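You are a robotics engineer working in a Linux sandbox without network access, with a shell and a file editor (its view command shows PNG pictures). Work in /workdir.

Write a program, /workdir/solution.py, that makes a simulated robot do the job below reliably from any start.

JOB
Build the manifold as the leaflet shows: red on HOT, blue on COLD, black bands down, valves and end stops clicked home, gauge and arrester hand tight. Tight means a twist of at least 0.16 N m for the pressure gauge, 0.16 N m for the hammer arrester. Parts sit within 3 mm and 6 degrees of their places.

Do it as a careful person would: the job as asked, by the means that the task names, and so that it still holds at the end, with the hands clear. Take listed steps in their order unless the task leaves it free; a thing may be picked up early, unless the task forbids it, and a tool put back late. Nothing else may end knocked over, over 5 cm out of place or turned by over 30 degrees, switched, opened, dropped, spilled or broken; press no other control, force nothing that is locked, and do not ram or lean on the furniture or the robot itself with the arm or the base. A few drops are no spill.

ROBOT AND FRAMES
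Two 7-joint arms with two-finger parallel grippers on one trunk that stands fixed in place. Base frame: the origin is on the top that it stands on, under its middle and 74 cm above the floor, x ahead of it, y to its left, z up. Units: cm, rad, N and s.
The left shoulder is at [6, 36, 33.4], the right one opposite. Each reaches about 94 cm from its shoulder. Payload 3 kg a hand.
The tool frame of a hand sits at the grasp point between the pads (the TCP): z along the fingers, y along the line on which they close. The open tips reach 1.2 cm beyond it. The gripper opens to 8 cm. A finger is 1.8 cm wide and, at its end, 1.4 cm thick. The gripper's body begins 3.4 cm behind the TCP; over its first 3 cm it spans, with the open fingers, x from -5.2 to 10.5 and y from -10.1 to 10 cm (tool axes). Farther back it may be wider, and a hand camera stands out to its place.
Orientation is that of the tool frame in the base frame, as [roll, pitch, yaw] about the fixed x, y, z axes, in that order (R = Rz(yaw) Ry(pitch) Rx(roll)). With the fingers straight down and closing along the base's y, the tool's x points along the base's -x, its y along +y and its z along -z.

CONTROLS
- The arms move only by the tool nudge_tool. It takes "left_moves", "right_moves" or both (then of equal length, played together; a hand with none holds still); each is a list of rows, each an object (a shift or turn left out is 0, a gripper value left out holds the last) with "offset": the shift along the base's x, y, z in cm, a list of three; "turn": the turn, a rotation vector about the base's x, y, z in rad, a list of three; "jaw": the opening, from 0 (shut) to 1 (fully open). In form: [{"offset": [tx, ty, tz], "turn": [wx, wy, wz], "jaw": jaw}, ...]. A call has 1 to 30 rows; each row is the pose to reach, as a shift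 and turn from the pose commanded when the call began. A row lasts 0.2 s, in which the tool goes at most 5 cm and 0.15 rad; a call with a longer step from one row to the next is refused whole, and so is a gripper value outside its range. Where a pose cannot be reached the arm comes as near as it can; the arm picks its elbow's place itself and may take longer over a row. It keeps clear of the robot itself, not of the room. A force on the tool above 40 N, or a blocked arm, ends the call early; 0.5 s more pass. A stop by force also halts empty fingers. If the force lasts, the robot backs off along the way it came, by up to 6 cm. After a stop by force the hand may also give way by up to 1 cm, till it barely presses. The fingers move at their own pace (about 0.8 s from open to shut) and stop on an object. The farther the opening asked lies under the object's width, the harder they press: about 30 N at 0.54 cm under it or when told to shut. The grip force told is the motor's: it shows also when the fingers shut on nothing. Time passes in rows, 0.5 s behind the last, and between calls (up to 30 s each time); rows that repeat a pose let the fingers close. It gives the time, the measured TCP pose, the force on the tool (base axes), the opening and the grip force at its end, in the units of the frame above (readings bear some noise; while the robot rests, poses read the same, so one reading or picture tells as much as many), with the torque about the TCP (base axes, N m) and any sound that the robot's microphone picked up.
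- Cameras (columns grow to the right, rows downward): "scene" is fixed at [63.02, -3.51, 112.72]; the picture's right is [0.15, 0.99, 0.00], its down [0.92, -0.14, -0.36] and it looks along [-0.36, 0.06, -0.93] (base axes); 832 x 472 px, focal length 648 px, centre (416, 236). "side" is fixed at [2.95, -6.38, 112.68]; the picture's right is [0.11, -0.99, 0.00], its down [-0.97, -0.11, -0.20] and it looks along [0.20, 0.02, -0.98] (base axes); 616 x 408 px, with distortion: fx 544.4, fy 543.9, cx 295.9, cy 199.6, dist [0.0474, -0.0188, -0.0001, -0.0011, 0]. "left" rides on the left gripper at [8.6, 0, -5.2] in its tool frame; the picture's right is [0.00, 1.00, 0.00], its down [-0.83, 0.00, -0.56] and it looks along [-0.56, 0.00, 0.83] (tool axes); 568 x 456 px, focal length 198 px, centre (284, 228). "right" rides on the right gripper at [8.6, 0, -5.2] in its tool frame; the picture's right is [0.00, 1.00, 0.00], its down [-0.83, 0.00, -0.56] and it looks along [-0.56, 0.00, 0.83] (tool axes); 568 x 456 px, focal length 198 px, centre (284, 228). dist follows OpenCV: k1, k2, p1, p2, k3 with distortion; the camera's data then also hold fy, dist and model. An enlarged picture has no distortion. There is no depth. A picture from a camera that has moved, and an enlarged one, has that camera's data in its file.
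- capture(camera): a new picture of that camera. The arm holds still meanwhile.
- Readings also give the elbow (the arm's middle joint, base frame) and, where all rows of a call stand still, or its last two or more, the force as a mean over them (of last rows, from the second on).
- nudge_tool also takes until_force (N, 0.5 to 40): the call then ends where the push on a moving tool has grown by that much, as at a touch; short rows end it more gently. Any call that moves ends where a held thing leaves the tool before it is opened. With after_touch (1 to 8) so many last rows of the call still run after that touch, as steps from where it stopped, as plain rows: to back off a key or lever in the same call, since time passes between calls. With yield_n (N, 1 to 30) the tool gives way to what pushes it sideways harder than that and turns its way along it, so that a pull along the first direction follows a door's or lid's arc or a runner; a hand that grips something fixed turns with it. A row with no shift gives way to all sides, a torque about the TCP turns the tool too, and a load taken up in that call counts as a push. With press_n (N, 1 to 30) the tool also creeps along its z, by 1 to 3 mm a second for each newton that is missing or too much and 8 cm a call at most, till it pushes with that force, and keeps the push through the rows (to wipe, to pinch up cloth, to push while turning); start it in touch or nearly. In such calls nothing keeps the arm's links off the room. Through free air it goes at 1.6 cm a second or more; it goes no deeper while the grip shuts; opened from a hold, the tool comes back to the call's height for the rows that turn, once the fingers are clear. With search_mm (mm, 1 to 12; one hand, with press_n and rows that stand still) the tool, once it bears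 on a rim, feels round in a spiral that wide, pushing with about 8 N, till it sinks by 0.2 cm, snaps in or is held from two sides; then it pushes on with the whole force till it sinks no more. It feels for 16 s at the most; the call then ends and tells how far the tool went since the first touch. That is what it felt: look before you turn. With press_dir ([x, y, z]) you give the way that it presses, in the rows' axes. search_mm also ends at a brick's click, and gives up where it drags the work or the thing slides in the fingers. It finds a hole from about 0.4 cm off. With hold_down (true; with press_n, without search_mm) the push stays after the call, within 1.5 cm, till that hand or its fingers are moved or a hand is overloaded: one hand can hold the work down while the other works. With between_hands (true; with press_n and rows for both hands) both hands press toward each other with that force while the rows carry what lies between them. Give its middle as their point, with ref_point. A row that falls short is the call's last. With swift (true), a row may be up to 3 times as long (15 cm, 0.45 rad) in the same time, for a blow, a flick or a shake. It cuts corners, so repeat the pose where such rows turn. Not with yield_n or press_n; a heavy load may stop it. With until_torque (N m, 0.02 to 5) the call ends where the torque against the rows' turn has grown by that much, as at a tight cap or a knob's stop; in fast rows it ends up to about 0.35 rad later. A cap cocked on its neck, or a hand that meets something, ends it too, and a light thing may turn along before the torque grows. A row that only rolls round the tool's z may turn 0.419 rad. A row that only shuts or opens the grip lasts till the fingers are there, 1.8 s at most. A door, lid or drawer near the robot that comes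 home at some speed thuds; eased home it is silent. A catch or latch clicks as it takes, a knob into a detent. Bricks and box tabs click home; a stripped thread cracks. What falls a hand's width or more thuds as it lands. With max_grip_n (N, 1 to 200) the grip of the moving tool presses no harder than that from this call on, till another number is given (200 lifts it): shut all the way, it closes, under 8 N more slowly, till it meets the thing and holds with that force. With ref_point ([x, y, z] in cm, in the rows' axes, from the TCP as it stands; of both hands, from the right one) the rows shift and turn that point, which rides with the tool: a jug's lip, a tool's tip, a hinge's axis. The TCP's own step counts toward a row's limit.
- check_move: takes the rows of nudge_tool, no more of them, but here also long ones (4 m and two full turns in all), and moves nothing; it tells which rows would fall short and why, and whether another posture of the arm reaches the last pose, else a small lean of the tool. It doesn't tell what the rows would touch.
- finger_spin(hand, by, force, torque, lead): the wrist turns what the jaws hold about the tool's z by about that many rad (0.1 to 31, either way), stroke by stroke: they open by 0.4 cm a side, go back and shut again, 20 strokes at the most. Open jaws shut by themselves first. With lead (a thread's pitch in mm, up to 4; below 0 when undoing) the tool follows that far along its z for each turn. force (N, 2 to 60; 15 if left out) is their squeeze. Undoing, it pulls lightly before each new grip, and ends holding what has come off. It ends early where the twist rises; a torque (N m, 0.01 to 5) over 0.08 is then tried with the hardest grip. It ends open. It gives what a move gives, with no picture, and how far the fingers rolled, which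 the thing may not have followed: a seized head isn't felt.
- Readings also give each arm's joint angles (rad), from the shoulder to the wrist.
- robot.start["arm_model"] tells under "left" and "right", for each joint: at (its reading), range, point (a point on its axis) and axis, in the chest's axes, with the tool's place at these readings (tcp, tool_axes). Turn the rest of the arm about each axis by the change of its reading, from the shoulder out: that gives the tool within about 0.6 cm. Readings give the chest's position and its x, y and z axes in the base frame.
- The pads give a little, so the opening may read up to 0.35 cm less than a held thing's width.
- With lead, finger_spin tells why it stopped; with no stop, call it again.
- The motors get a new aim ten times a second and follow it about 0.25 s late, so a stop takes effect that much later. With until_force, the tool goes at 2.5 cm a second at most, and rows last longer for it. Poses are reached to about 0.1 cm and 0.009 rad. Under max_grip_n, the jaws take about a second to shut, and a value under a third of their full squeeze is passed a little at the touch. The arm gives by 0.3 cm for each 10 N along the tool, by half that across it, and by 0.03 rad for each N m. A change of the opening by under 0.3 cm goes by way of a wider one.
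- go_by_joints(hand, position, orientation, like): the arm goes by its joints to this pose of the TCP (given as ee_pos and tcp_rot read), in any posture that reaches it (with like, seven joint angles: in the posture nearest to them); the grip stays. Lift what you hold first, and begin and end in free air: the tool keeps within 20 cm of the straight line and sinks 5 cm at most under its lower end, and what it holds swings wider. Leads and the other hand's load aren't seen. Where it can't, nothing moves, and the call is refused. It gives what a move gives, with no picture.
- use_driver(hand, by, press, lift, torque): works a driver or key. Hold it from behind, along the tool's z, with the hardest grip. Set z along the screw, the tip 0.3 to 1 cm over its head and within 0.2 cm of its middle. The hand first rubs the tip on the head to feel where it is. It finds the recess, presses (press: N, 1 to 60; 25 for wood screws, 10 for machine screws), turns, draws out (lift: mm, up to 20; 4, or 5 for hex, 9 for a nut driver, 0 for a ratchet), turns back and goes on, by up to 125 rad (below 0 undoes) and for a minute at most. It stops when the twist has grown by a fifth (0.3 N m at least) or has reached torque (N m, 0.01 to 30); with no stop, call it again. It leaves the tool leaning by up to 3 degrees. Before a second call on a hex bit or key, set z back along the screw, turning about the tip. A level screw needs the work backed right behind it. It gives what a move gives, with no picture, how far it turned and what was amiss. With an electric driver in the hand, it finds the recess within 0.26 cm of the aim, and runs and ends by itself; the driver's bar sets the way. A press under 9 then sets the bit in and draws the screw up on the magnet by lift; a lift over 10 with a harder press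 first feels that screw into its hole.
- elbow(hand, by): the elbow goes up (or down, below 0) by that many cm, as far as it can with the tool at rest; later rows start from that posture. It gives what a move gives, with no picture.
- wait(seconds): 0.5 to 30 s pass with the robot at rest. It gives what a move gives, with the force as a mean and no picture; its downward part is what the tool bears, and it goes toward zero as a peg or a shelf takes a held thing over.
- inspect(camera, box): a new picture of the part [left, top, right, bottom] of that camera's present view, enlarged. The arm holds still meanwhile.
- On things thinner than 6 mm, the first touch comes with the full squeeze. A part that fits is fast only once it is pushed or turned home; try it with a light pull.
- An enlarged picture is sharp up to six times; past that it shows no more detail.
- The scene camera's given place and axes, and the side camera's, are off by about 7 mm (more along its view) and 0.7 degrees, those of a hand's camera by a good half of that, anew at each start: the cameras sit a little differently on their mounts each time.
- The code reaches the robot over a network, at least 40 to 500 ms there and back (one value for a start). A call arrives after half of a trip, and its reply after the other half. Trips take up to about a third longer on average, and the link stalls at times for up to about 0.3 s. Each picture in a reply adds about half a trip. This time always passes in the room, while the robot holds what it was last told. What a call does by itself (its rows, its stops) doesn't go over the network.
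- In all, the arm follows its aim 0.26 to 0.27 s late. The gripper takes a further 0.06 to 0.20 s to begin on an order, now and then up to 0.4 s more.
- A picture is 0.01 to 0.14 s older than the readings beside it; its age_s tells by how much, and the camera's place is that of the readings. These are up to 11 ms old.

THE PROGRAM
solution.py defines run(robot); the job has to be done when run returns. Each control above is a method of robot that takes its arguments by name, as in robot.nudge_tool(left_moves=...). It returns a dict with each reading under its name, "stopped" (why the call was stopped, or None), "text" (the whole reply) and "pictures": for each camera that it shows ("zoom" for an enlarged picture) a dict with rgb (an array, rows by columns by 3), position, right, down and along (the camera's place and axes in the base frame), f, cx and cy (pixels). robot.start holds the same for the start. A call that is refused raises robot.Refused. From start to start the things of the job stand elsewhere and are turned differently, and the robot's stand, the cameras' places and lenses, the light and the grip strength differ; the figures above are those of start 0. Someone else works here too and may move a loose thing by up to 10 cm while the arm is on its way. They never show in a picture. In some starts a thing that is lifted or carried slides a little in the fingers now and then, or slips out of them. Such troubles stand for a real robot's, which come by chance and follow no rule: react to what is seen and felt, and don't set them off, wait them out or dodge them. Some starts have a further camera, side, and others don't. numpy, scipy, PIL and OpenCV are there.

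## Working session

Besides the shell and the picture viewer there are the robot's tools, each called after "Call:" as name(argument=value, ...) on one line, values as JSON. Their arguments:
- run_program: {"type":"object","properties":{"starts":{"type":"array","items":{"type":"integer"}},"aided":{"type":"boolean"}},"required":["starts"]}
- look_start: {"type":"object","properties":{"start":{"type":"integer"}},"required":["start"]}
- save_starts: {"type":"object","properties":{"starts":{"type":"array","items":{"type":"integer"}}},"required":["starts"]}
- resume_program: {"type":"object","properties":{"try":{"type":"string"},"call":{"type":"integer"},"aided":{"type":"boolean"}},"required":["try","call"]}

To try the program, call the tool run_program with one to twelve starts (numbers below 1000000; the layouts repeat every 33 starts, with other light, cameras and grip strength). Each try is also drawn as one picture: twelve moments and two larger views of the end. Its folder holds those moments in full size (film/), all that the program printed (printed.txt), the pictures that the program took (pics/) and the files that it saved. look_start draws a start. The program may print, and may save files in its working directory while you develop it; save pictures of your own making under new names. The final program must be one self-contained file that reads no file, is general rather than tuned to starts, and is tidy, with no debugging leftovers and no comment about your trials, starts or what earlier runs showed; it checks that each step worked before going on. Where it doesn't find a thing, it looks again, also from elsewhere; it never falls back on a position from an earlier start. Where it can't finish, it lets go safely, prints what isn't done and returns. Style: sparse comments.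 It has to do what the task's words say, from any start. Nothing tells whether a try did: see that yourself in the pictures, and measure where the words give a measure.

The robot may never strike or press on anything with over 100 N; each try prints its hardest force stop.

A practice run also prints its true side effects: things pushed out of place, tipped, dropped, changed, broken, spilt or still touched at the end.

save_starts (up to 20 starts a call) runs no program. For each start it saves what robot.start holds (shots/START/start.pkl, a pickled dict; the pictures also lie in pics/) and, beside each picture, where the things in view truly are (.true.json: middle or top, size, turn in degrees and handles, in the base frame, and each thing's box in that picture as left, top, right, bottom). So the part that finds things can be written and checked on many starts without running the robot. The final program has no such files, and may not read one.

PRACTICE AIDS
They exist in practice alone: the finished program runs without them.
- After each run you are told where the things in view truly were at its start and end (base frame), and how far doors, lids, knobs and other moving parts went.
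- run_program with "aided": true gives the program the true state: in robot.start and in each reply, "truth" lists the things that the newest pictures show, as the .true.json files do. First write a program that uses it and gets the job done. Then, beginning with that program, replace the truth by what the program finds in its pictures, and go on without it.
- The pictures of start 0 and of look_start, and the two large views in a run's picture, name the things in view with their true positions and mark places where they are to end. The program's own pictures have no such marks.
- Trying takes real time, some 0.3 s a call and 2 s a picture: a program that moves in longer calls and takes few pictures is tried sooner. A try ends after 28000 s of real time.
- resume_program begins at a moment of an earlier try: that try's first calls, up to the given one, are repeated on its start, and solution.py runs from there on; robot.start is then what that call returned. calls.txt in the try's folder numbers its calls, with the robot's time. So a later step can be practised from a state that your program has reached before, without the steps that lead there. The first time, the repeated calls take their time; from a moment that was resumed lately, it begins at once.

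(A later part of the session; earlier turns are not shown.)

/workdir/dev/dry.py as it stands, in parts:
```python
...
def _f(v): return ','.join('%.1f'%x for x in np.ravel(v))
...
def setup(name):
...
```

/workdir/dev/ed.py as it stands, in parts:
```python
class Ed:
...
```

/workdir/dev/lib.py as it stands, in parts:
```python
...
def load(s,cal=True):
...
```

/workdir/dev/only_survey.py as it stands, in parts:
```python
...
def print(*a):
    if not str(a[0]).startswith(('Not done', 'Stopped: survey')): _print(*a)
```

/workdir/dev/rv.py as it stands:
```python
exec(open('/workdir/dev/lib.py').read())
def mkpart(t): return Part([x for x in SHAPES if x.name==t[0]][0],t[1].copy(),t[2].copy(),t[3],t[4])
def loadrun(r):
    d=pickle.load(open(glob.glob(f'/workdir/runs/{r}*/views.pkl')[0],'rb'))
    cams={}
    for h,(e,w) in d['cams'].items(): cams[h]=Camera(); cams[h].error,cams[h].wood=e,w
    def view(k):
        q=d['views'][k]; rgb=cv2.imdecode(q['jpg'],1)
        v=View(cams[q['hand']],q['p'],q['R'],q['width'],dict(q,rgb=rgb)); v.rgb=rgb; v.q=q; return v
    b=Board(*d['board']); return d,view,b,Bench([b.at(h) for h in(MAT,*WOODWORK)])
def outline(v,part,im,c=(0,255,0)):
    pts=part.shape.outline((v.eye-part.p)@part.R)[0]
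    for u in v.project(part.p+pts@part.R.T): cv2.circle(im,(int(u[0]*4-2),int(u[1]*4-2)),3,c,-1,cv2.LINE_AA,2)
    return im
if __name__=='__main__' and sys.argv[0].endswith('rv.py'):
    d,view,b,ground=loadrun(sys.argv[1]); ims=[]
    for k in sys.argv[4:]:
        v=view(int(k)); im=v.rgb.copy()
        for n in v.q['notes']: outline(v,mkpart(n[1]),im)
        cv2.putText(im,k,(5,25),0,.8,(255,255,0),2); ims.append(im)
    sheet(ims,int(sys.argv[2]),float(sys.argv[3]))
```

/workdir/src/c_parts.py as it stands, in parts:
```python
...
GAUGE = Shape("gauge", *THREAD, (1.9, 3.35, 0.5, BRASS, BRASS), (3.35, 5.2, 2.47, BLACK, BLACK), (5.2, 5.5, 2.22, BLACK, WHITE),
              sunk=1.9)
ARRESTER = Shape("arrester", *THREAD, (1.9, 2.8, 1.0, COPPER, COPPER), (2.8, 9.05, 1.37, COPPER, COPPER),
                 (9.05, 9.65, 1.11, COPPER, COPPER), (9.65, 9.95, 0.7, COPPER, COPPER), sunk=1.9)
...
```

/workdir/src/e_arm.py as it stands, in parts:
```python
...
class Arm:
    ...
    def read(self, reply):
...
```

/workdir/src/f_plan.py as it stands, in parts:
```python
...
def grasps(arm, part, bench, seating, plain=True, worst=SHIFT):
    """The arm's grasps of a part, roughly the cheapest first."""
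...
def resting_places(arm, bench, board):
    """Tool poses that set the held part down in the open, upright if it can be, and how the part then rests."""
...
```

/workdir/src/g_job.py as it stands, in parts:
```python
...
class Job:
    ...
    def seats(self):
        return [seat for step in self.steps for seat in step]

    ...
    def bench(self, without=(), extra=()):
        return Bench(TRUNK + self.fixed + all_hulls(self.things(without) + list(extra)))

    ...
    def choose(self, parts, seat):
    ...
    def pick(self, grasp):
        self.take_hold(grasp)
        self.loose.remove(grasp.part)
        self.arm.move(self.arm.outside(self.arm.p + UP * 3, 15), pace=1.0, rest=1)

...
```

```bash
cd /workdir && cat src/e_arm.py; cat dev/dry.py; cat dev/hook.py; cat mk.sh
```

```text
# ---------------------------------------------------------------- the arms


FOOT = [3.3, 4.3, 6, 9, 13, 25], [8.7, 9.7, 10.3, 9.7, 8.3, 8.0]
TRUNK = [box([-5, -5, 0], [5, 5, 120]), box([-7, -7, 0], [7, 7, 10])]
WRIST = np.array([[r * np.cos(a), y, r * np.sin(a)] for y, r in zip(range(-12, 13, 3), [4, 5] + [5.6] * 5 + [5, 4]) for a in np.arange(12) * np.pi / 6])


class Setback(Exception):
    """Something went wrong that a new look at that place and a new try may mend."""

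    def __init__(self, what, place=None):
        super().__init__(what)
        self.place = place


class Stuck(Exception):
    """The job cannot be finished."""


class Arm:
    def __init__(self, robot, name):
        self.robot, self.name, self.camera = robot, name, Camera()
        self.shoulder = np.add(robot.start["chest position"], robot.start["arm_model"][name]["point"][1])
        self.side = np.sign(self.shoulder[1])
        self.rest = self.shoulder + [39, 14 * self.side, 11]
        self.held, self.heard, self.zero = None, "", np.zeros(3)
        self.read(robot.start)

    def read(self, reply):
        self.p = np.array(reply[f"{self.name}_ee_pos"], float)
        self.R = Rot.from_euler("xyz", reply[f"{self.name}_tcp_rot"]).as_matrix()
        self.force = np.array(reply.get(f"{self.name}_mean force", reply[f"{self.name}_contact_force"]), float)
        self.moment = np.array(reply[f"{self.name}_moment"], float)
        self.width, self.stopped = reply[f"{self.name}_width"], str(reply.get("stopped") or "")
        self.joints = np.array(reply[f"{self.name}_joint angles"])
        self.heard += str(reply.get("heard", ""))

    def rows(self, poses):
        rows, last = [], np.zeros(3)
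        for p, R in poses:
            short = rotvec(R @ self.R.T)
            last = min(short, short - 2 * np.pi * unit(short), key=lambda way: np.linalg.norm(way - last))
            rows.append({"offset": (p - self.p).tolist(), "turn": last.tolist()})
        return rows

    def move(self, p=None, R=None, pace=4.0, rest=0, opening=None, **options):
        """One straight leg, reckoned from the measured pose; tells whether it ran to its end."""
        p, R = self.p if p is None else p, self.R if R is None else R
        shift, roll = p - self.p, rotvec(R @ self.R.T)
        count = int(max(np.linalg.norm(shift) / pace, np.linalg.norm(roll) / 0.14)) + 1
        if count + rest > 30:
            return (self.move(self.p + shift / 2, turn(roll / 2) @ self.R, pace, 0, opening, **options)
                    and self.move(p, R, pace, rest, opening, **options))
        shares = np.minimum(np.arange(1, count + rest + 1) / count, 1)
        rows = self.rows((self.p + share * shift, turn(share * roll) @ self.R) for share in shares)
        if opening is not None:
            rows = [dict(row, jaw=float(np.clip(opening / 8, 0, 1))) for row in rows]
        self.read(self.robot.nudge_tool(**{f"{self.name}_moves": rows}, **options))
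        if self.held and (self.width < GRIPS[self.held.shape].width - 0.6 or "left the tool" in self.stopped):
            lost, self.held = self.held.carried(self.p, self.R), None
            raise Setback(f"the {lost.shape.name} slipped out of the fingers", lost.middle)
        return not self.stopped

    def home_in(self, p, R, tolerance=0.04):
        for _ in range(6):
            self.move(p, R, pace=1.0, rest=2)
            there = np.linalg.norm(self.p - p) < tolerance and np.linalg.norm(rotvec(R @ self.R.T)) < tolerance / 5
            if there or np.linalg.norm(self.force) > 6:
                break

    def jaws(self, opening):
        self.move(opening=opening, rest=2)

    @property
    def contorted(self):
        return abs(self.joints[2]) > 1.0 or abs(self.joints[4]) > 2.0

    def unwind(self):
        """Back to the elbow-up posture, with the tool where it is."""
        like = [-self.side * bearing(self.p - self.shoulder), 0, 0, 2.1, 0, 1.1, 0]
        try:
            self.read(self.robot.go_by_joints(hand=self.name, position=self.p.tolist(), orientation=Rot.from_matrix(self.R).as_euler("xyz").tolist(), like=like))
        except self.robot.Refused as refusal:
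            print(f"The {self.name} arm keeps its posture: {refusal}")

    def can_follow(self, poses):
        return f"{self.name} hand would fall short" not in self.robot.check_move(**{f"{self.name}_moves": self.rows(poses)})

    def look(self, point=None, half=None):
        """A picture from the hand; with a point, enlarged to that far around it."""
        eye, axes = self.camera.place(self.p, self.R)
        if point is None:
            picture = self.robot.capture(camera=self.name)["pictures"][self.name]
        else:
            whole = self.robot.start["pictures"][self.name]
            size, local = np.array(whole["rgb"].shape[1::-1]), (point - eye) @ axes
            span = size / size[1] * np.clip(1.15 * half * whole["f"] / local[2], size[1] / 12, size[1] / 2 - 1)
            centre = np.clip(size / 2 + whole["f"] * local[:2] / local[2], span, size - span)
            corners = np.r_[centre - span, centre + span].astype(int).tolist()
            picture = self.robot.inspect(camera=self.name, box=corners)["pictures"]["zoom"]
        return View(self.camera, self.p, self.R, self.width, picture)

    def wrist(self, p, R):
        """Where the wrist joint lies, and the way from it to the hand's axis."""
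        along = R[..., 2]
        out = unit((p - 20.7 * along - self.shoulder) * [1, 1, 0])
        out = unit(out - (out * along).sum(-1, keepdims=True) * along)
        return p - 20.7 * along - 8.8 * out, out

    def posture(self, p, R):
        """The wrist's distance from the shoulder, the hand's roll from the middle of its range, and the arm's bearing."""
        centre, out = self.wrist(p, R)
        roll = np.arctan2(-(out * R[..., 1]).sum(-1), -(out * R[..., 0]).sum(-1))
        return np.linalg.norm(centre - self.shoulder, axis=-1), wrap(roll + self.side * np.pi / 4), bearing(centre - self.shoulder)

    def wrist_room(self, bench, p, R):
        centre, out = self.wrist(p, R)
        return bench.room(WRIST, centre, frame(R[:, :, 2], out), wide=True)

    def margin(self, points, p, R):
        """For each tool pose, how far points that ride with the tool stay from the zone kept free round the arm's foot."""
        margins, near = np.full(len(p), 9.0), np.linalg.norm((p - self.shoulder)[:, :2], axis=1) < 28
        x, y, z = np.moveaxis(ride(points, p[near] - self.shoulder * [1, 1, 0], R[near]), -1, 0)
        margins[near] = (np.hypot(x, y) - np.interp(z, *FOOT)).min(1)
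        return margins

    def strain(self, p, R):
        """Zero in an easy posture, infinite out of reach."""
        distance, roll, towards = self.posture(p, R)
        centre, out = self.wrist(p, R)
        dip = (np.arccos(np.minimum((distance ** 2 + 475) / (78.6 * distance), 1)) + 0.21
               - np.arcsin((centre[..., 2] - self.shoulder[2]) / distance))
        bend = np.cos(dip) * (heading(towards) * out).sum(-1) - np.sin(dip) * out[..., 2]
        limits = [(np.abs(roll), 2.1, 2.7), (-distance, -25, -20.5), (distance, 62, 71), (-self.side * p[..., 1], 0, 24), (-bend, 0.1, 0.5)]
        return 0.1 * np.abs(roll) + sum(np.where(value < most, 2 * ramp(value, easy, most), np.inf) for value, easy, most in limits)

    def outside(self, p, radius):
        """The point, pushed away from the arm's own foot if it is nearer than that."""
        out = (p - self.shoulder) * [1, 1, 0]
        return p + unit(out) * max(radius - np.linalg.norm(out), 0)

    def route(self, p, R, bench):
        """Legs up, across as low as is safe, and down; the wrist rolls the way that it can."""
        ends = (self.p, self.R), (p, R)
        (_, roll0, bearing0), (_, roll1, bearing1) = (self.posture(*end) for end in ends)
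        yaw, expected = bearing(self.R[:, 1]) - np.pi / 2, roll1 - roll0 + wrap(bearing1 - bearing0)
        half_turn = (expected + wrap(bearing(R[:, 1]) - bearing(self.R[:, 1]) - expected)) / 2
        points = np.concatenate([hand_points(self.width), *self.held.hulls()]) if self.held else hand_points(0.0, 4.0, 8.0)
        for height in np.arange(8.0, 44.0, 2.0):
            up, over = ((self.outside(np.r_[q[:2], max(q[2], height)], 17), Q) for q, Q in ends)
            nearest = min(np.linalg.norm((q - self.shoulder)[:2]) for q, _ in (up, over))
            middle = self.outside((up[0] + over[0]) / 2, min(nearest + 8, 30))
            legs = [up, (middle, tool(yaw + half_turn, np.arcsin((self.R[2, 0] + R[2, 0]) / 2))), over]
            passed = [(a + t * (b - a), turn(t * rotvec(B @ A.T)) @ A) for (a, A), (b, B) in zip(legs, legs[1:]) for t in np.linspace(0, 1, 20)]
            passed = [np.array(poses) for poses in zip(*passed)]
            if min(bench.room(points, *passed, wide=True).min(), self.wrist_room(bench, *passed).min()) > 1.5 and self.margin(points, *passed).min() > 0.3:
                break
        if abs(half_turn) < 0.7 and np.linalg.norm(middle - (up[0] + over[0]) / 2) < 1:
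            del legs[1]
        return legs + [(p, R)]

    def follow(self, legs, opening=None):
        for p, R in legs:
            last = p is legs[-1][0]
            if last or np.linalg.norm(p - self.p) > 0.6 or np.linalg.norm(rotvec(R @ self.R.T)) > 0.03:
                if not self.move(p, R, rest=2 * last, opening=opening if last else None):
                    raise Setback(f"the {self.name} arm was stopped on its way: {self.stopped}", self.p)
        if np.linalg.norm(p - self.p) > 1.0 or np.linalg.norm(rotvec(R @ self.R.T)) > 0.08:
            raise Setback(f"the {self.name} arm fell short")


@cache
def hand_skin():
    """Points over the gripper with its fingers shut, and the side on which each moves as they open."""
    rows = []
    for k, corners in enumerate(hand_boxes(0.0)):
        low, high = corners.min(0), corners.max(0)
        step = 0.7 if k < 4 else 1.5 if k < 7 else 2.5
        grid = np.array(every(*(np.linspace(a, b, int((b - a) / step) + 2) for a, b in zip(low, high)))).T
        grid = grid[(np.isclose(grid, low) | np.isclose(grid, high)).any(1)]
        rows.append(np.c_[grid, np.full(len(grid), np.sign(high[1] + low[1]) * (k < 4))])
    return np.concatenate(rows)


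def hand_points(*widths):
    skin = hand_skin()
    return np.concatenate([skin[skin[:, 3] == 0, :3]] + [(skin[:, :3] + np.outer(skin[:, 3], [0, w / 2, 0]))[skin[:, 3] != 0] for w in widths])


def ride(points, p, R):
    return np.float32(points) @ np.float32(R).transpose(0, 2, 1) + np.float32(p)[:, None]


class Bench:
    """How high things stand over each place of the table."""
    LOW, CELL, SIZE = np.array([-20, -76]), 0.25, (480, 608)

    def __init__(self, hulls):
        self.bare = np.zeros(self.SIZE, np.float32)
        for hull in sorted(hulls, key=lambda hull: hull[:, 2].max()):
            corners = np.rint(((hull[:, :2] - self.LOW) / self.CELL - 0.5) * 8)[:, ::-1]
            cv2.fillConvexPoly(self.bare, cv2.convexHull(corners.astype(np.int32)), float(hull[:, 2].max()), shift=3)
        self.tight, self.wide = self.grown(0.3), self.grown(1.3)

    def grown(self, margin):
        return cv2.dilate(self.bare, np.uint8(ring(0, margin + 0.06, self.CELL) > 0))

    def height(self, image, points):
        cells = ((points[..., :2] - np.float32(self.LOW)) / self.CELL).astype(int)
        return image[cells[..., 0].clip(0, image.shape[0] - 1), cells[..., 1].clip(0, image.shape[1] - 1)]

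    def room(self, points, p, R, wide=False):
        """For each tool pose, the least gap under points that ride with the tool."""
        world = ride(points, p, R)
        return (world[..., 2] - self.height(self.wide if wide else self.tight, world)).min(1)


exec(open('/workdir/dev/rv.py').read())
class Dry:
    Refused=ValueError
    def __init__(s):
        s.start=dict(FakeRobot.start); s.st=dict(s.start); s.n=0; s.grip=0
    def nudge_tool(s,**k):
        h='left' if 'left_moves' in k else 'right'; r=k[h+'_moves'][-1]; st=s.st=dict(s.st); s.n+=1
        st[h+'_ee_pos']=np.add(st[h+'_ee_pos'],r['offset']); st[h+'_contact_force']=[0,0,0]; st[h+'_joint angles']=[0]*7
        st[h+'_tcp_rot']=(Rot.from_rotvec(r['turn'])*Rot.from_euler('xyz',st[h+'_tcp_rot'])).as_euler('xyz')
        if 'jaw' in r: st[h+'_width']=r['jaw']*8 or s.grip
        return st
    def check_move(s,**k): return {}
    def finger_spin(s,**k): return dict(s.st,stopped='twist')
Arm.look=lambda *a:None
def _f(v): return ','.join('%.1f'%x for x in np.ravel(v))
class DJ(Job):
    def find_jig(s): return []
    def survey(s,views=()): pass
    def confirm(s,p,v): return p
    def check_hold(s): return True
    def track(s,*a): pass
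    def inspect(s,seats): pass
    def is_tight(s): return True
    def take_hold(s,g):
        s.robot.grip=GRIPS[g.part.shape].width; p=g.part
        if g.cost>6 or s.loud: print('   %s(%s%s) %s %.1f'%(p.shape.name[:3],_f(p.middle),'' if p.upright else ' ax '+_f(p.R[:,2]),g.arm.name[0],g.cost),yl(g.R),_f(p.within(g.p,g.R).at(GRIPS[p.shape].height)),'mg %.2f'%g.arm.margin(hand_points(g.opening),g.p[None],g.R[None])[0],end='')
        s.loud=s.shown=g.cost>6 or s.loud; s.loud=False
        Job.take_hold(s,g)
    def set_down(s,seat):
        Job.set_down(s,seat); p=s.loose[-1]; print(' -> put',_f(p.middle),'' if p.upright else _f(p.R[:,2]),yl(s.arm.R)); s.loud=True
    def start_in(s,seat):
        r=Job.start_in(s,seat)
        if r and s.shown: print(' -> in',seat.name,yl(s.arm.R))
        return r
def setup(name):
    if name.isdigit():
        c=pickle.load(open(f'/workdir/dev/cal{name}.pkl','rb')); b=Board(c['board'][0]*[1,1,0],0); ps=[grounded(p) for p in parts_of(int(name))]
        fixed=[b.at(MAT)]+[b.at(w) for w in WOODWORK+TRAY]+all_hulls(b.fittings())+find_leaflet(load(int(name))[2],b)
    else:
        d=pickle.load(open(glob.glob(f'/workdir/runs/{name}/views.pkl')[0],'rb')); b=Board(*d['board']); fixed=d['fixed']; ps=[mkpart(t) for t in d.get('first',d['loose'])]
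    j=DJ(Dry()); j.board,j.steps,j.fixed,j.loose,j.loud=b,leaflet_steps(b),fixed,[p for p in ps if p.middle[1]>-44],False
    j.ground=Bench([b.at(h) for h in(MAT,*WOODWORK)])
    return j
if sys.argv[0].endswith('dry.py'):
  for name in sys.argv[1:]:
    j=setup(name); t=time.time()
    try: j.build(); r='ok'
    except (Stuck,Setback) as e: r='STUCK %s; left %s'%(e,[_f(p.middle) for p in j.loose][:3])
    print(name,r,'%d calls %.0f s'%(j.robot.n,time.time()-t),flush=True)


# ---- dev hooks
import time as _t, pickle as _pk, traceback as _tb
np.set_printoptions(precision=2, suppress=True, linewidth=200)
_S = dict(clock=0, t0=_t.time(), views=[], job=None, n=0)
def _f(v): return ','.join('%.2f' % x for x in np.ravel(v))
def _yl(R): return 'y%.2f l%.2f' % (wrap(bearing(R[:, 1]) - np.pi / 2), np.arcsin(R[2, 0]))
def log(*a): print('[%d %.0f %.0f]' % (_S['n'], _S['clock'], _t.time() - _S['t0']), *a)
def _wrap(cls, name, before=None, after=None):
    f = getattr(cls, name)
    def g(self, *a, **k):
        if before: before(self, *a, **k)
        r = f(self, *a, **k)
        if after: after(self, r, *a, **k)
        return r
    setattr(cls, name, g)
def _read(self, r, reply):
    _S['clock'] = reply['clock']
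    if self.stopped and 'as was asked' not in self.stopped: log('  stopped:', self.stopped[:150])
    if reply.get('heard'): log('  heard', reply['heard'])
    for k in reply:
        if 'short' in k or 'reach' in k: log('  ', k[:20], str(reply[k])[:160], _f(self.joints), _f(self.p), _yl(self.R), 'roll %.2f' % self.posture(self.p, self.R)[1])
_wrap(Arm, 'read', after=_read)
_wrap(Arm, 'follow', after=lambda s, r, legs, opening=None: (abs(s.joints[2]) > .8 or abs(s.joints[4]) > 1.5 ) and log('  joints', s.name, _f(s.joints), _f(s.p), _yl(s.R), 'roll %.2f' % s.posture(s.p, s.R)[1]))
_wrap(Arm, 'can_follow', after=lambda s, r, poses: r or log('  cannot follow', s.name, _f(poses[-1][0]), _yl(poses[-1][1]), 'roll %.2f' % s.posture(*poses[-1])[1], _S['why'], _f(s.joints)))
def _look(self, v, point=None, half=None):
    _S['views'].append(dict(hand=self.name, p=v.p, R=v.R, width=self.width, jpg=cv2.imencode('.jpg', v.rgb, [1, 97])[1], f=v.f, cx=v.centre[0], cy=v.centre[1], n=_S['n'], point=point, half=half, notes=[]))
    v.k = len(_S['views']) - 1
_wrap(Arm, 'look', after=_look)
def _pp(p): return (p.shape.name, p.p, p.R, p.colour, p.match)
def _d(p): return '%s%s(%s%s m%.2f)' % ({None: '', RED: 'r', BLUE: 'b'}[p.colour], p.shape.name[:3], _f(p.p), '' if p.R[2, 2] > .9995 else ' ax ' + _f(p.R[:, 2]), p.match)
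def _search(self, r, views, centre, radius):
    log('search', _f(centre), radius, 'views', views[0].k if views else None, len(views), [sum(p.shape is s for p in self.loose) for s in SHAPES],
        *[_d(p) for p in self.loose if np.linalg.norm((p.middle - centre)[:2]) < radius and (radius < 30 or p.match < .55 or not p.upright)], 'missing', [s.name for s in self.missing()])
_wrap(Job, 'search', after=_search)
_wrap(Job, 'find_jig', after=lambda s, r: log('board', _f(s.board.p), '%.4f' % s.board.yaw, *[_f(a.camera.error * [1, 1, 1, 100, 100, 100]) for a in s.arms]))
_wrap(Job, 'take_hold', before=lambda s, g: log('GRASP', g.arm.name, _d(g.part), _yl(g.R), 'cost %.1f open %.1f' % (g.cost, g.opening)),
      after=lambda s, r, g: log('  held', _d(s.arm.held), 'w', s.arm.width))
def _confirm(self, r, part, views):
    _S['views'][views[-1].k]['notes'].append(('confirm', _pp(r)))
    if _S.get('v', 1) > 1 or r.match < .6 or np.linalg.norm(r.middle - part.middle) > .2: log('  confirm v%d' % views[-1].k, _f(r.middle - part.middle), 'm%.2f' % r.match)
_wrap(Job, 'confirm', after=_confirm)
def _ch(self, r):
    a = self.arm; _S['views'][-1]['notes'].append(('hold', _pp(a.held.carried(a.p, a.R)), _pp(_S['h'].carried(a.p, a.R))))
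    log('  hold v%d' % (len(_S['views']) - 1), r, 'd', _f(a.held.p - _S['h'].p), _f(np.degrees(rotvec(a.held.R @ _S['h'].R.T))), 'm%.2f' % a.held.match, _yl(a.R))
_wrap(Job, 'check_hold', before=lambda s: _S.update(h=s.arm.held), after=_ch)
def _foot(s, seat): return _f(s.arm.held.carried(s.arm.p, s.arm.R).p - seat.goal.p)
_wrap(Job, 'start_in', after=lambda s, r, seat: log('  start_in', seat.name, r, _foot(s, seat), 'F', _f(s.arm.force - s.arm.zero)))
_wrap(Job, 'unload', before=lambda s, z: log('  unload from', _f(s.arm.force - z), 'foot', _f(s.arm.held.carried(s.arm.p, s.arm.R).p)))
_wrap(Job, 'set_down', before=lambda s, seat: log('set_down'), after=lambda s, r, seat: log('  put', _d(s.loose[-1]), _yl(s.arm.R)))
_wrap(Job, 'press_home', after=lambda s, r, seat: seat.fast or log('  NOT FAST'))
_wrap(Job, 'is_tight', after=lambda s, r: log('  tight', r, _f(s.arm.p), _f(_S['M'][-12:])))
_S['M'] = []
_wrap(Arm, 'move', before=lambda s, *a, **k: 'search_mm' in k and log('  SEARCH', _f(s.p), _f(s.force)), after=lambda s, r, *a, **k: _S['M'].append(s.moment[2]))
def _insp(self, r, seats):
    for s in seats:
        if s.part: _S['views'][-1]['notes'].append(('seat', _pp(s.part)))
        log('inspect v%d' % (len(_S['views']) - 1), s.name, s.fast, s.part and ('d ' + _f(s.part.middle - s.goal.middle) + ' r ' + _f(np.degrees(rotvec(s.part.R @ s.goal.R.T))) + ' m%.2f' % s.part.match),
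            *['| T %s y%d t%d' % (_f(np.array(t['centre']) - s.goal.middle - .5 * s.goal.R[:, 0] * (s.goal.shape is VALVE)), t['yaw'], t['tilt']) for t in _S.get('truth', []) if 'centre' in t and np.linalg.norm(t['centre'] - s.goal.middle) < 1.5])
_wrap(Job, 'inspect', after=_insp)
_wrap(Job, 'track', before=lambda s, *a: _S.update(g=s.seats[3].goal), after=lambda s, r, *a: np.linalg.norm(s.seats[3].goal.p - _S['g'].p) > .04 and log('  track', _f(s.seats[3].goal.p - _S['g'].p), '%.4f' % (bearing(-s.seats[3].goal.R[:, 0]) - s.board.yaw)))
_wrap(Arm, 'unwind', before=lambda s: log('  unwind', s.name, _f(s.joints)), after=lambda s, r: log('   ->', _f(s.joints)))
_wrap(Job, 'bring_out', before=lambda s: _S.update(first=[_pp(p) for p in s.loose]))
_wrap(Job, '__init__', after=lambda s, r, robot: _S.update(job=s))
class _Count:
    def __init__(s, r): s.r = r; s.start = r.start; s.Refused = r.Refused
    def __getattr__(s, k):
        def g(**kw):
            _S['n'] += 1
            o = getattr(s.r, k)(**kw)
            if o.get('truth'): _S['truth'] = o['truth']
            if k == 'check_move': _S['why'] = [str(v)[:110] for k, v in o.items() if 'short' in k]
            return o
        return g
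_run = run
def run(robot):
    try: _run(_Count(robot))
    except Exception: print(_tb.format_exc())
    j = _S['job']
    _pk.dump(dict(views=_S['views'], cams={a.name: (a.camera.error, a.camera.wood) for a in j.arms}, board=j.board and (j.board.p, j.board.yaw), fixed=j.fixed, loose=[_pp(p) for p in j.loose], first=_S.get('first')), open('views.pkl', 'wb'))
    log('end')
#!/bin/sh
cd /workdir; cat src/[a-y]_*.py dev/hook.py "$@" > solution.py; python3 -c "import solution" 
```

```bash
cd /workdir && cat src/a_head.py src/d_board.py; cat dev/ed.py dev/rv.py
```

```text
"""Builds the push-fit sink manifold with two arms, guided by the hand cameras. Units: cm, rad, N."""
from dataclasses import dataclass, replace
from functools import cache, cached_property
from heapq import merge
from itertools import islice, product

import cv2
import numpy as np
from scipy import ndimage as ndi
from scipy.optimize import least_squares
from scipy.spatial.transform import Rotation as Rot

UP = np.array([0.0, 0.0, 1.0])


def unit(v):
    v = np.asarray(v, float)
    return v / (np.linalg.norm(v, axis=-1, keepdims=True) + 1e-12)


def turn(vector):
    return Rot.from_rotvec(vector).as_matrix()


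def rotvec(matrix):
    return Rot.from_matrix(matrix).as_rotvec()


def wrap(angle):
    return (angle + np.pi) % (2 * np.pi) - np.pi


def heading(angle):
    return np.stack([np.cos(angle), np.sin(angle), np.zeros_like(angle, float)], -1)


def bearing(v):
    return np.arctan2(v[..., 1], v[..., 0])


def frame(z, x):
    """Axes with the given z, and x as near the given one as it can be."""
    z = unit(z)
    y = unit(np.cross(z, x))
    return np.stack([np.cross(y, z), y, z], -1)


def swing(a, b):
    """The shortest turn from one direction to another."""
    return turn(unit(np.cross(a, b)) * np.arctan2(np.linalg.norm(np.cross(a, b)), a @ b))


def every(*values):
    """All combinations, as one array for each argument."""
    return [axis.ravel() for axis in np.meshgrid(*values, indexing="ij")]


def box(low, high, grow=0.0):
    return np.array(list(product(*zip(np.subtract(low, grow), np.add(high, grow)))))


def tool(yaw, lean=0.0):
    """Fingers down, the camera looking towards yaw; a positive lean lifts the camera."""
    return turn(np.multiply.outer(yaw, UP)) @ np.diag([-1.0, 1.0, -1.0]) @ turn(np.multiply.outer(lean, [0, 1, 0]))


# ---------------------------------------------------------------- the board

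STUB_TOP, PORT_TOP, MAT_TOP = 9.88, 8.2, 0.9
COLD, HOT = -4.8, 4.8
STUBS = np.array([[x, y, STUB_TOP] for x in (COLD, HOT) for y in (-7.0, 0.0, 7.0)])
PORT_Y = 14.3
LABELS = {BLUE: -9.2, RED: 11.9}
MAT = box([-16.0, -40.5, 0], [18.0, 47.5, MAT_TOP])
WOODWORK = [box([-11.0, -12.5, 0], [13.5, 19.5, 2.8]), *(box([x - 2, -35, 0], [x + 2, -17, 2.8]) for x in (5.0, 12.5)),
            *(box([7.8, y - 1.7, 0], [11.2, y + 1.7, 2.8]) for y in (28.0, 38.0))]
TRAY = [box([-26, 49.9, 0], [35, 90, 5.3]), box([-26, 51.5, 0], [35, 90, 9.5])]
TABLE = box([-26, -40.5, 0], [32, 49, 0])
HEADER = Shape("header", (0, 30.5, 1.6, COPPER, COPPER), (6.7, 8.1, 1.95, PAINT, PAINT), (21.7, 23.1, 1.95, PAINT, PAINT))
STUB = Shape("stub", (0, 4.0, 0.635, COPPER, COPPER), (0, 1.6, 0.9, COPPER, COPPER))
PORT = Shape("port", (0, 2.5, 1.15, BRASS, BRASS))
MARKS = ([(x, y, 5.8, COPPER) for x in (COLD, HOT) for y in (-10, -8.5, -5.5, -2, 2, 3.5, 5, 9)]
         + [(x, y, 5.8, BRASS) for x in (COLD, HOT) for y in (14.5, 17.5, 18.5)]
         + [(x + dx, y, 5.5, colour) for x, colour in ((COLD, BLUE), (HOT, RED)) for dx in (-1.4, 1.4) for y in (-3.8, 11.2)]
         + [(x, y, 2.8, colour) for colour, x in LABELS.items() for y in (0.6, 2.5, 4.5, 6.4)])


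@dataclass
class Board:
    """The jig with its mat and racks. Its frame lies under the stubs, x from COLD to HOT and y towards the ports."""
    p: np.ndarray
    yaw: float

    def at(self, local):
        return self.p + np.asarray(local, float) @ turn(UP * self.yaw).T

    def fittings(self):
        along = frame(heading(self.yaw + np.pi / 2), UP)
        return ([Part(HEADER, self.at([x, -11.2, 4.8]), along) for x in (COLD, HOT)]
                + [Part(STUB, self.at(stub - UP * STUB.length), np.eye(3)) for stub in STUBS]
                + [Part(PORT, self.at([x, PORT_Y, PORT_TOP - PORT.length]), np.eye(3)) for x in (COLD, HOT)])

    def hulls(self):
        """Everything on it that has a part's colour."""
        labels = [self.at(box([x - 1.3, -0.2, 2.7], [x + 1.3, 7.2, 2.8])) for x in LABELS.values()]
        return labels + all_hulls(self.fittings(), 0.2)


def find_board(view):
    """A first guess from the pipes, clips and labels in one wide view, or None."""
    marks = np.array(MARKS)
    colours = marks[:, 3].astype(int)
    image = np.concatenate([view.materials(rows)[..., :WHITE] for rows in np.array_split(view.rgb, 12)])
    centre, yaw = view.eye * [1, 1, 0], 0.0
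    for reach, step, swing in ((36, 1.5, np.pi), (2, 0.25, 0.15)):
        blurred = cv2.GaussianBlur(image, (0, 0), 2.5 * step)
        places = plane(centre - reach, centre + reach, step, 0).reshape(-1, 1, 3)
        best = -1
        for angle in yaw + np.arange(-swing, swing, step / 15):
            uv = view.project(np.float32(places + marks[:, :3] @ turn(UP * angle).T))
            u, v = view.cells(uv)
            scores = (blurred[v, u, colours] * view.shows(uv)).mean(1)
            if scores.max() > best:
                best, centre, yaw = scores.max(), places[scores.argmax(), 0], angle
    return Board(centre, yaw) if best > 0.45 else None


def stub_centre(view, guess, reach):
    """Where the picture shows the grey disc on top of a stub, or None."""
    step = 0.06
    grid = plane(guess - reach - 1, guess + reach + 1, step, guess[2])
    if not view.sees(grid).all():
        return None
    warm = chroma(view.pixels(grid)).sum(-1)
    warm = np.abs(warm - np.median(warm) + 0.45)
    score = cv2.filter2D(np.minimum(warm, 0.9), -1, ring(0.62, 0.95, step)) - 1.5 * cv2.filter2D(warm, -1, ring(0, 0.42, step))
    centre = grid.reshape(-1, 3)[np.where(np.linalg.norm(grid - guess, axis=-1) < reach, score, -9).argmax()]
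    spokes = heading(np.linspace(0, 2 * np.pi, 40, endpoint=False))
    radii = np.linspace(0.25, 0.8, 23)
    for _ in range(3):
        rise = np.diff(view.pixels(centre + spokes[:, None] * radii[:, None]) @ [1, 0, -1], axis=1)
        weight = np.maximum(rise - 0.5 * rise.max(1, keepdims=True), 0) + 1e-9
        edge = weight @ (radii[1:] + radii[:-1]) / 2 / weight.sum(1)
        fit = least_squares(lambda c: spokes[:, :2] @ c[:2] + c[2] - edge, [0, 0, 0.55], loss="cauchy", f_scale=0.03)
        centre = centre + [fit.x[0], fit.x[1], 0]
    if np.median(np.abs(fit.fun)) < 0.03 and abs(fit.x[2] - 0.55) < 0.07:
        return view.project(centre)
    return None


def calibrate(views, board):
    """Fits the board and the cameras' mounts to the stubs in the views; tells whether that worked."""
    cameras = list(dict.fromkeys(view.camera for view in views))
    for reach in (1.5, 0.6, 0.3):
        found = [(view, stub, stub_centre(view, board.at(stub), reach)) for view in views for stub in STUBS]
        found = [entry for entry in found if entry[2] is not None]
        if min(sum(view.camera is camera for view, _, _ in found) for camera in cameras) < 14:
            return False

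        def misfit(x):
            moved, errors = Board(np.r_[x[:2], 0], x[2]), x[3:].reshape(-1, 6)
            lens = {view: view.camera.place(view.p, view.R, errors[cameras.index(view.camera)]) for view in views}
            out = []
            for view, stub, uv in found:
                local = (moved.at(stub) - lens[view][0]) @ lens[view][1]
                out.append(view.centre + view.f * local[:2] / local[2] - uv)
            return np.r_[np.ravel(out), np.ravel(errors * [0.2, 0.2, 0.2, 10, 10, 10])]

        fit = least_squares(misfit, np.r_[board.p[:2], board.yaw, np.ravel([c.error for c in cameras])], loss="cauchy", f_scale=0.4)
        board.p, board.yaw = np.r_[fit.x[:2], 0], fit.x[2]
        for camera, error in zip(cameras, fit.x[3:].reshape(-1, 6)):
            camera.error = error
        for view in views:
            view.settle()
    strip = board.at(plane((-2, -6), (2, 12), 0.3, 2.8))
    for camera in cameras:
        camera.wood = np.median(np.concatenate([chroma(v.pixels(strip))[v.sees(strip)] for v in views if v.camera is camera]), 0)
    return np.median(np.abs(fit.fun)) < 0.35


def find_leaflet(views, board):
    """Slices of the sloping card behind the board, from where its print agrees between the views."""
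    prints = [(view, cv2.GaussianBlur(view.rgb[..., 1], (0, 0), view.f / 130)) for view in views]
    y, z = np.meshgrid(np.arange(-30, 40, 0.5), np.arange(3, 16, 0.5), indexing="ij")

    def agreement(foot, slope, part=np.s_[:]):
        points = np.float32(board.at(np.stack([foot + slope * z[part], y[part], z[part]], -1)))
        details, seen = [], np.array([view.sees(points) for view, _ in prints])
        for view, grey in prints:
            detail = np.log(sample(grey, view.project(points)) + 12)
            detail -= cv2.blur(detail, (5, 5))
            details.append(detail / np.sqrt(cv2.blur(detail ** 2, (5, 5)) + 1e-4))
        details, count = np.array(details) * seen, seen.sum(0)
        return ((details.sum(0) ** 2 - (details ** 2).sum(0)) / (count * (count - 1) + 1)).mean(1)

    middles, slopes = np.meshgrid(np.arange(20, 34, 0.5), np.arange(0.2, 0.9, 0.1))
    foot, slope = max(zip((middles - 9 * slopes).ravel(), slopes.ravel()), key=lambda c: agreement(*c, np.s_[45:90]).mean())
    profile = ndi.gaussian_filter1d(agreement(foot, slope), 2)
    if profile.max() < 0.25:
        return []
    card = y[profile > 0.25 * profile.max(), 0]
    return [board.at(box([foot + slope * (top - 1) - 0.3, card.min() - 2, 0], [foot + 30, card.max() + 2, top])) for top in range(1, 26)]


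class Ed:
    def __init__(s,name):
        import glob
        s.p=glob.glob(f'/workdir/src/{name}*.py')[0]; s.s=open(s.p).read()
    def __call__(s,a,b,n=1):
        assert s.s.count(a)>=1,('MISSING',a)
        assert n==0 or s.s.count(a)==n,('COUNT',s.s.count(a),a)
        s.s=s.s.replace(a,b); open(s.p,'w').write(s.s)
    def between(s,a,b,new):
        i=s.s.index(a); j=s.s.index(b,i+len(a)) if b else len(s.s)
        s.s=s.s[:i]+new+s.s[j:]; open(s.p,'w').write(s.s)
exec(open('/workdir/dev/lib.py').read())
def mkpart(t): return Part([x for x in SHAPES if x.name==t[0]][0],t[1].copy(),t[2].copy(),t[3],t[4])
def loadrun(r):
    d=pickle.load(open(glob.glob(f'/workdir/runs/{r}*/views.pkl')[0],'rb'))
    cams={}
    for h,(e,w) in d['cams'].items(): cams[h]=Camera(); cams[h].error,cams[h].wood=e,w
    def view(k):
        q=d['views'][k]; rgb=cv2.imdecode(q['jpg'],1)
        v=View(cams[q['hand']],q['p'],q['R'],q['width'],dict(q,rgb=rgb)); v.rgb=rgb; v.q=q; return v
    b=Board(*d['board']); return d,view,b,Bench([b.at(h) for h in(MAT,*WOODWORK)])
def outline(v,part,im,c=(0,255,0)):
    pts=part.shape.outline((v.eye-part.p)@part.R)[0]
    for u in v.project(part.p+pts@part.R.T): cv2.circle(im,(int(u[0]*4-2),int(u[1]*4-2)),3,c,-1,cv2.LINE_AA,2)
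    return im
if __name__=='__main__' and sys.argv[0].endswith('rv.py'):
    d,view,b,ground=loadrun(sys.argv[1]); ims=[]
    for k in sys.argv[4:]:
        v=view(int(k)); im=v.rgb.copy()
        for n in v.q['notes']: outline(v,mkpart(n[1]),im)
        cv2.putText(im,k,(5,25),0,.8,(255,255,0),2); ims.append(im)
    sheet(ims,int(sys.argv[2]),float(sys.argv[3]))
```

```bash
cd /workdir && ls runs | tr '\n' ' '; ls shots | tr '\n' ' '; python3 - <<'E'
import json,glob
f=sorted(glob.glob('shots/9/pics/*.true.json'))
print(f)
if f:
    d=json.load(open(f[0])); print(str(d)[:1500])
E
cat dev/lib.py | head -60
```

```text
002_start1 004_start2 005_start2 006_start1 007_start2 008_start2 009_start2 010_start2 011_start2 012_start2 013_start2 014_start2 015_start2 016_start2 017_start2 018_start2 019_start2 020_start18 020_start21 021_start0 021_start1 021_start11 021_start12 021_start14 021_start19 021_start22 021_start23 021_start3 021_start4 021_start6 021_start8 022_start23 023_start2 024_start9 025_start15 027_start15 028_start0 028_start1 028_start10 028_start2 028_start3 028_start4 028_start5 028_start6 028_start7 028_start8 028_start9 0 1 10 11 12 13 14 15 16 17 18 19 2 20 21 22 23 24 25 26 27 28 29 3 30 31 32 4 5 6 7 8 9 ['shots/9/pics/000_left.true.json', 'shots/9/pics/000_right.true.json', 'shots/9/pics/000_scene.true.json', 'shots/9/pics/000_side.true.json']
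{'time_s': 0.0, 'things': [{'name': 'red riser pipe', 'centre': [45.0, -34.5, 4.8], 'size': [1.3, 1.3, 7.8], 'yaw': -90.0, 'tilt': 0, 'foot_top_z': [0.9, 8.7], 'box': [0, 102, 44, 116]}, {'name': 'blue riser pipe', 'centre': [45.0, -27.5, 4.8], 'size': [1.3, 1.3, 7.8], 'yaw': -90.0, 'tilt': 0, 'foot_top_z': [0.9, 8.7], 'box': [43, 103, 92, 117]}, {'name': 'blue riser pipe', 'centre': [45.0, -20.5, 4.8], 'size': [1.3, 1.3, 7.8], 'yaw': -90.0, 'tilt': 0, 'foot_top_z': [0.9, 8.7], 'box': [100, 103, 139, 117]}, {'name': 'red riser pipe', 'centre': [37.5, -34.5, 4.8], 'size': [1.3, 1.3, 7.8], 'yaw': -90.0, 'tilt': 0, 'foot_top_z': [0.9, 8.7], 'box': [0, 34, 5, 46]}, {'name': 'blue riser pipe', 'centre': [37.5, -27.5, 4.8], 'size': [1.3, 1.3, 7.8], 'yaw': -90.0, 'tilt': 0, 'foot_top_z': [0.9, 8.7], 'box': [0, 19, 61, 46]}, {'name': 'red riser pipe', 'centre': [37.5, -20.5, 4.8], 'size': [1.3, 1.3, 7.8], 'yaw': -90.0, 'tilt': 0, 'foot_top_z': [0.9, 8.7], 'box': [62, 19, 115, 47]}, {'name': 'red stop valve', 'centre': [23.5, 39.0, 3.9], 'size': [3.0, 4.0, 6.0], 'yaw': -90.0, 'tilt': 0, 'foot_top_z': [0.9, 6.9]}, {'name': 'blue stop valve', 'centre': [23.5, 32.0, 3.9], 'size': [3.0, 4.0, 6.0], 'yaw': -90.0, 'tilt': 0, 'foot_top_z': [0.9, 6.9]}, {'name': 'blue stop valve', 'centre': [23.5, 25.0, 3.9], 'size': [3.0, 4.0, 6.0], 'yaw': -90.0, 'tilt': 0, 'foot_top_z': [0.9, 6.9]}, {'name': 'red stop valve', 'centre': [31.0, 39.0, 3.9], 'size': [3.0, 4.0, 6.0], 'yaw': -90.0, 'tilt': 0, 'foo
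import glob,pickle,time,sys,os
for _f in sorted(glob.glob('/workdir/src/[a-y]_*.py')): exec(compile(open(_f).read(),_f,'exec'))
np.set_printoptions(precision=3,suppress=True,linewidth=170)
def load(s,cal=True):
    d=pickle.load(open(glob.glob(f'/workdir/runs/02[01]_start{s}/survey.pkl')[0],'rb'))
    cams={h:Camera() for h in('left','right')}; c=None
    if cal:
        c=pickle.load(open(f'/workdir/dev/cal{s}.pkl','rb'))
        for h in cams: cams[h].error,cams[h].wood=c[h]
    vs=[]
    for q in d['views']:
        v=View(cams[q['hand']],q['p'],q['R'],8,q); v.tag=q['tag']; v.hand=q['hand']; vs.append(v)
    return d,cams,vs,(Board(c['board'][0]*[1,1,0],c['board'][1]) if cal else None)
ST=[0,1,3,4,6,8,11,12,14,18,19,21,22,23]
def draw(v,hulls,im=None,c=(0,255,0)):
    im=v.rgb.copy() if im is None else im
    cs,_=cv2.findContours(v.cover(hulls).astype(np.uint8),cv2.RETR_LIST,cv2.CHAIN_APPROX_NONE); cv2.drawContours(im,cs,-1,c,1)
    return im
def sheet(ims,cols=3,scale=1):
    ims=[cv2.resize(i,(int(568*scale),int(456*scale)),interpolation=cv2.INTER_AREA) for i in ims]; ims+=[ims[0]*0]*(-len(ims)%cols)
    cv2.imwrite('/workdir/v/a.png',np.vstack([np.hstack(ims[i:i+cols]) for i in range(0,len(ims),cols)])[:,:,::-1])
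class FakeRobot:
    start=pickle.load(open('/workdir/shots/0/start.pkl','rb'))
def parts_of(s): return [Part([x for x in SHAPES if x.name==n][0],p,R,c,m) for n,p,R,c,m in pickle.load(open(f'/workdir/dev/parts{s}.pkl','rb'))]
def yl(R): return round(float(wrap(bearing(R[:,1])-np.pi/2)),2),round(float(np.arcsin(R[2,0])),2)
```

```bash
cd /workdir && python3 - <<'E'
exec(open('/workdir/dev/ed.py').read())
e=Ed('g_')
e("if cost > 8 else None","if cost > 12 else None")
e("grasp.cost < cost - 1:","grasp.cost < cost - 3:")
E
(timeout 500 python3 dev/dry.py 028_start9 028_start10 11 12 14 > /tmp/d1.txt 2>&1 &) ; timeout 500 python3 dev/dry.py 18 19 21 22 23 > /tmp/d2.txt 2>&1; sleep 20; cat /tmp/d1.txt /tmp/d2.txt | cut -c1-220
```

```text
028_start9 ok 527 calls 27 s
028_start10 ok 532 calls 34 s
11 ok 534 calls 31 s
   gau(51.4,20.0,2.9 ax 1.0,-0.0,0.3) r 17.3 (-0.03, 0.25) -0.0,-0.0,-0.0 mg 9.00 -> in gauge on COLD (-0.66, -1.05)
12 ok 538 calls 35 s
   end(54.5,-4.9,2.1) l 10.2 (-2.79, 0.6) -0.5,1.2,0.7 mg 9.00 -> put 61.5,34.0,1.2  (0.79, 0.6)
   gau(42.4,25.0,3.6) l 0.1 (-0.87, 0.0) 0.0,-0.0,0.0 mg 9.00 -> in gauge on COLD (-1.52, 0.01)
   val(29.9,44.4,3.9) l 6.9 (0.61, 0.3) -0.5,0.0,0.5 mg 7.29 -> in valve 3 on COLD (-2.93, 0.31)
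14 ok 545 calls 40 s
 -> put 22.5,-22.0,2.1  (-1.57, -0.0)
   gau(46.5,29.1,3.6) l 1.0 (-0.96, 0.0) 0.0,-0.0,0.0 mg 9.00 -> in gauge on COLD (-1.6, 0.0)
   arr(56.1,38.0,1.4 ax 1.0,-0.0,-0.0) l 21.8 (-0.04, 0.05) -3.0,-0.0,0.6 mg 9.00 -> put 56.5,38.0,1.4 0.5,-0.9,0.0 (-1.05, 0.03)
   arr(56.5,38.0,1.4 ax 0.5,-0.9,0.0) l 19.6 (-1.05, 0.05) -0.0,0.0,-0.0 mg 9.00 -> put 56.5,38.0,1.4 0.5,-0.9,0.0 (-1.05, -0.0)
   arr(56.5,38.0,1.4 ax 0.5,-0.9,0.0) l 19.6 (-1.05, 0.05) -0.0,0.0,0.0 mg 9.00 -> put 56.5,38.0,1.4 0.5,-0.9,0.0 (-1.05, -0.0)
   arr(56.5,38.0,1.4 ax 0.5,-0.9,0.0) l 19.6 (-1.05, 0.05) 0.0,0.0,0.0 mg 9.00 -> put 56.5,38.0,1.4 0.5,-0.9,0.0 (-1.05, -0.0)
   arr(56.5,38.0,1.4 ax 0.5,-0.9,0.0) l 19.6 (-1.05, 0.05) 0.0,0.0,0.0 mg 9.00 -> put 56.5,38.0,1.4 0.5,-0.9,0.0 (-1.05, -0.0)
   arr(56.5,38.0,1.4 ax 0.5,-0.9,0.0) l 19.6 (-1.05, 0.05) -0.0,0.0,-0.0 mg 9.00 -> put 56.5,38.0,1.4 0.5,-0.9,0.0 (-1.05, -0.0)
   arr(56.5,38.0,1.4 ax 0.5,-0.9,0.0) l 19.6 (-1.05, 0.05) 0.0,0.0,0.0 mg 9.00 -> put 56.5,38.0,1.4 0.5,-0.9,0.0 (-1.05, -0.0)
   arr(56.5,38.0,1.4 ax 0.5,-0.9,0.0) l 19.6 (-1.05, 0.05) -0.0,0.0,-0.0 mg 9.00 -> put 56.5,38.0,1.4 0.5,-0.9,0.0 (-1.05, -0.0)
   arr(56.5,38.0,1.4 ax 0.5,-0.9,0.0) l 19.6 (-1.05, 0.05) 0.0,0.0,0.0 mg 9.00 -> put 56.5,38.0,1.4 0.5,-0.9,0.0 (-1.05, -0.0)
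   arr(56.5,38.0,1.4 ax 0.5,-0.9,0.0) l 19.6 (-1.05, 0.05) -0.0,-0.0,-0.0 mg 9.00 -> put 56.5,38.0,1.4 0.5,-0.9,0.0 (-1.05, -0.0)
   arr(56.5,38.0,1.4 ax 0.5,-0.9,0.0) l 19.6 (-1.05, 0.05) 0.0,-0.0,0.0 mg 9.00 -> put 56.5,38.0,1.4 0.5,-0.9,0.0 (-1.05, -0.0)
   arr(56.5,38.0,1.4 ax 0.5,-0.9,0.0) l 19.6 (-1.05, 0.05) 0.0,0.0,0.0 mg 9.0018 STUCK the arrester on HOT would not go home; left ['24.0,39.0,3.9', '24.0,25.0,3.9', '31.5,39.0,3.9'] 196 calls 54 s
   val(22.6,33.3,3.9) l 10.6 (-0.26, 0.75) -0.2,0.0,0.2 mg 2.90 -> put 26.5,30.0,3.9  (-1.31, 0.75)
   val(26.5,30.0,3.9) l 3.7 (0.79, 0.75) -0.2,-0.0,0.2 mg 4.83 -> in valve 3 on COLD (-2.36, 0.75)
19 ok 559 calls 27 s
   end(17.1,-37.2,1.2) r 21.4 (0.52, 0.8) -0.5,2.2,0.7 mg -0.26 -> in end stop 3 on COLD (0.75, 0.8)
21 ok 525 calls 37 s
   end(13.5,-16.9,1.1 ax 1.0,0.0,0.0) r 21.5 (0.05, 0.45) 0.0,-0.0,0.7 mg 2.02 -> put 58.5,-32.0,1.1 0.5,-0.9,0.0 (-1.05, 0.46)
   end(58.5,-32.0,1.1 ax 0.5,-0.9,0.0) r 6.2 (-1.05, 0.8) -0.3,-0.0,0.4 mg 9.00 -> in end stop 3 on COLD (2.28, -0.77)
22 ok 542 calls 55 s
   end(16.8,-35.8,1.2) r 29.1 (0.64, 0.8) -0.2,2.2,1.0 mg -0.27 -> in end stop 3 on COLD (-0.52, 0.8)
23 ok 535 calls 36 s
```

```bash
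cd /workdir && cat > dev/t18.py <<'E'
exec(open('/workdir/dev/dry.py').read())
j=setup('18'); seat=j.seats[1]
g=[p for p in j.loose if p.shape is GAUGE][0]; j.loose.remove(g); j.seats[0].part=j.seats[0].goal
a=[p for p in j.loose if p.shape is ARRESTER]
gr=j.choose(a,seat); j.pick(gr); print()
arm,seatings=j.arm,j.seatings(seat)
later=j.bench(extra=[j.seats[0].goal])
for n,(p,R,part) in enumerate(islice(resting_places(arm,j.bench(),j.board),200)):
    if n%6==0:
        print(n,_f(part.middle),_f(part.R[:,2]),yl(R),[(h.name[0],round(g.cost,1),yl(g.R)) for h in j.arms for g in islice(grasps(h,part,later,seatings[h]),1)])
E
timeout 300 python3 dev/t18.py
```

```text
   arr(56.1,38.0,1.4 ax 1.0,-0.0,-0.0) l 21.8 (-0.04, 0.05) -3.0,-0.0,0.6 mg 9.00
0 56.5,38.0,1.4 0.7,-0.7,0.0 (-0.79, 0.03) [('l', np.float64(20.1), (-0.79, -0.1))]
6 60.5,38.0,1.4 0.5,-0.9,0.0 (-1.05, 0.03) [('l', np.float64(19.9), (-1.05, -0.05))]
```

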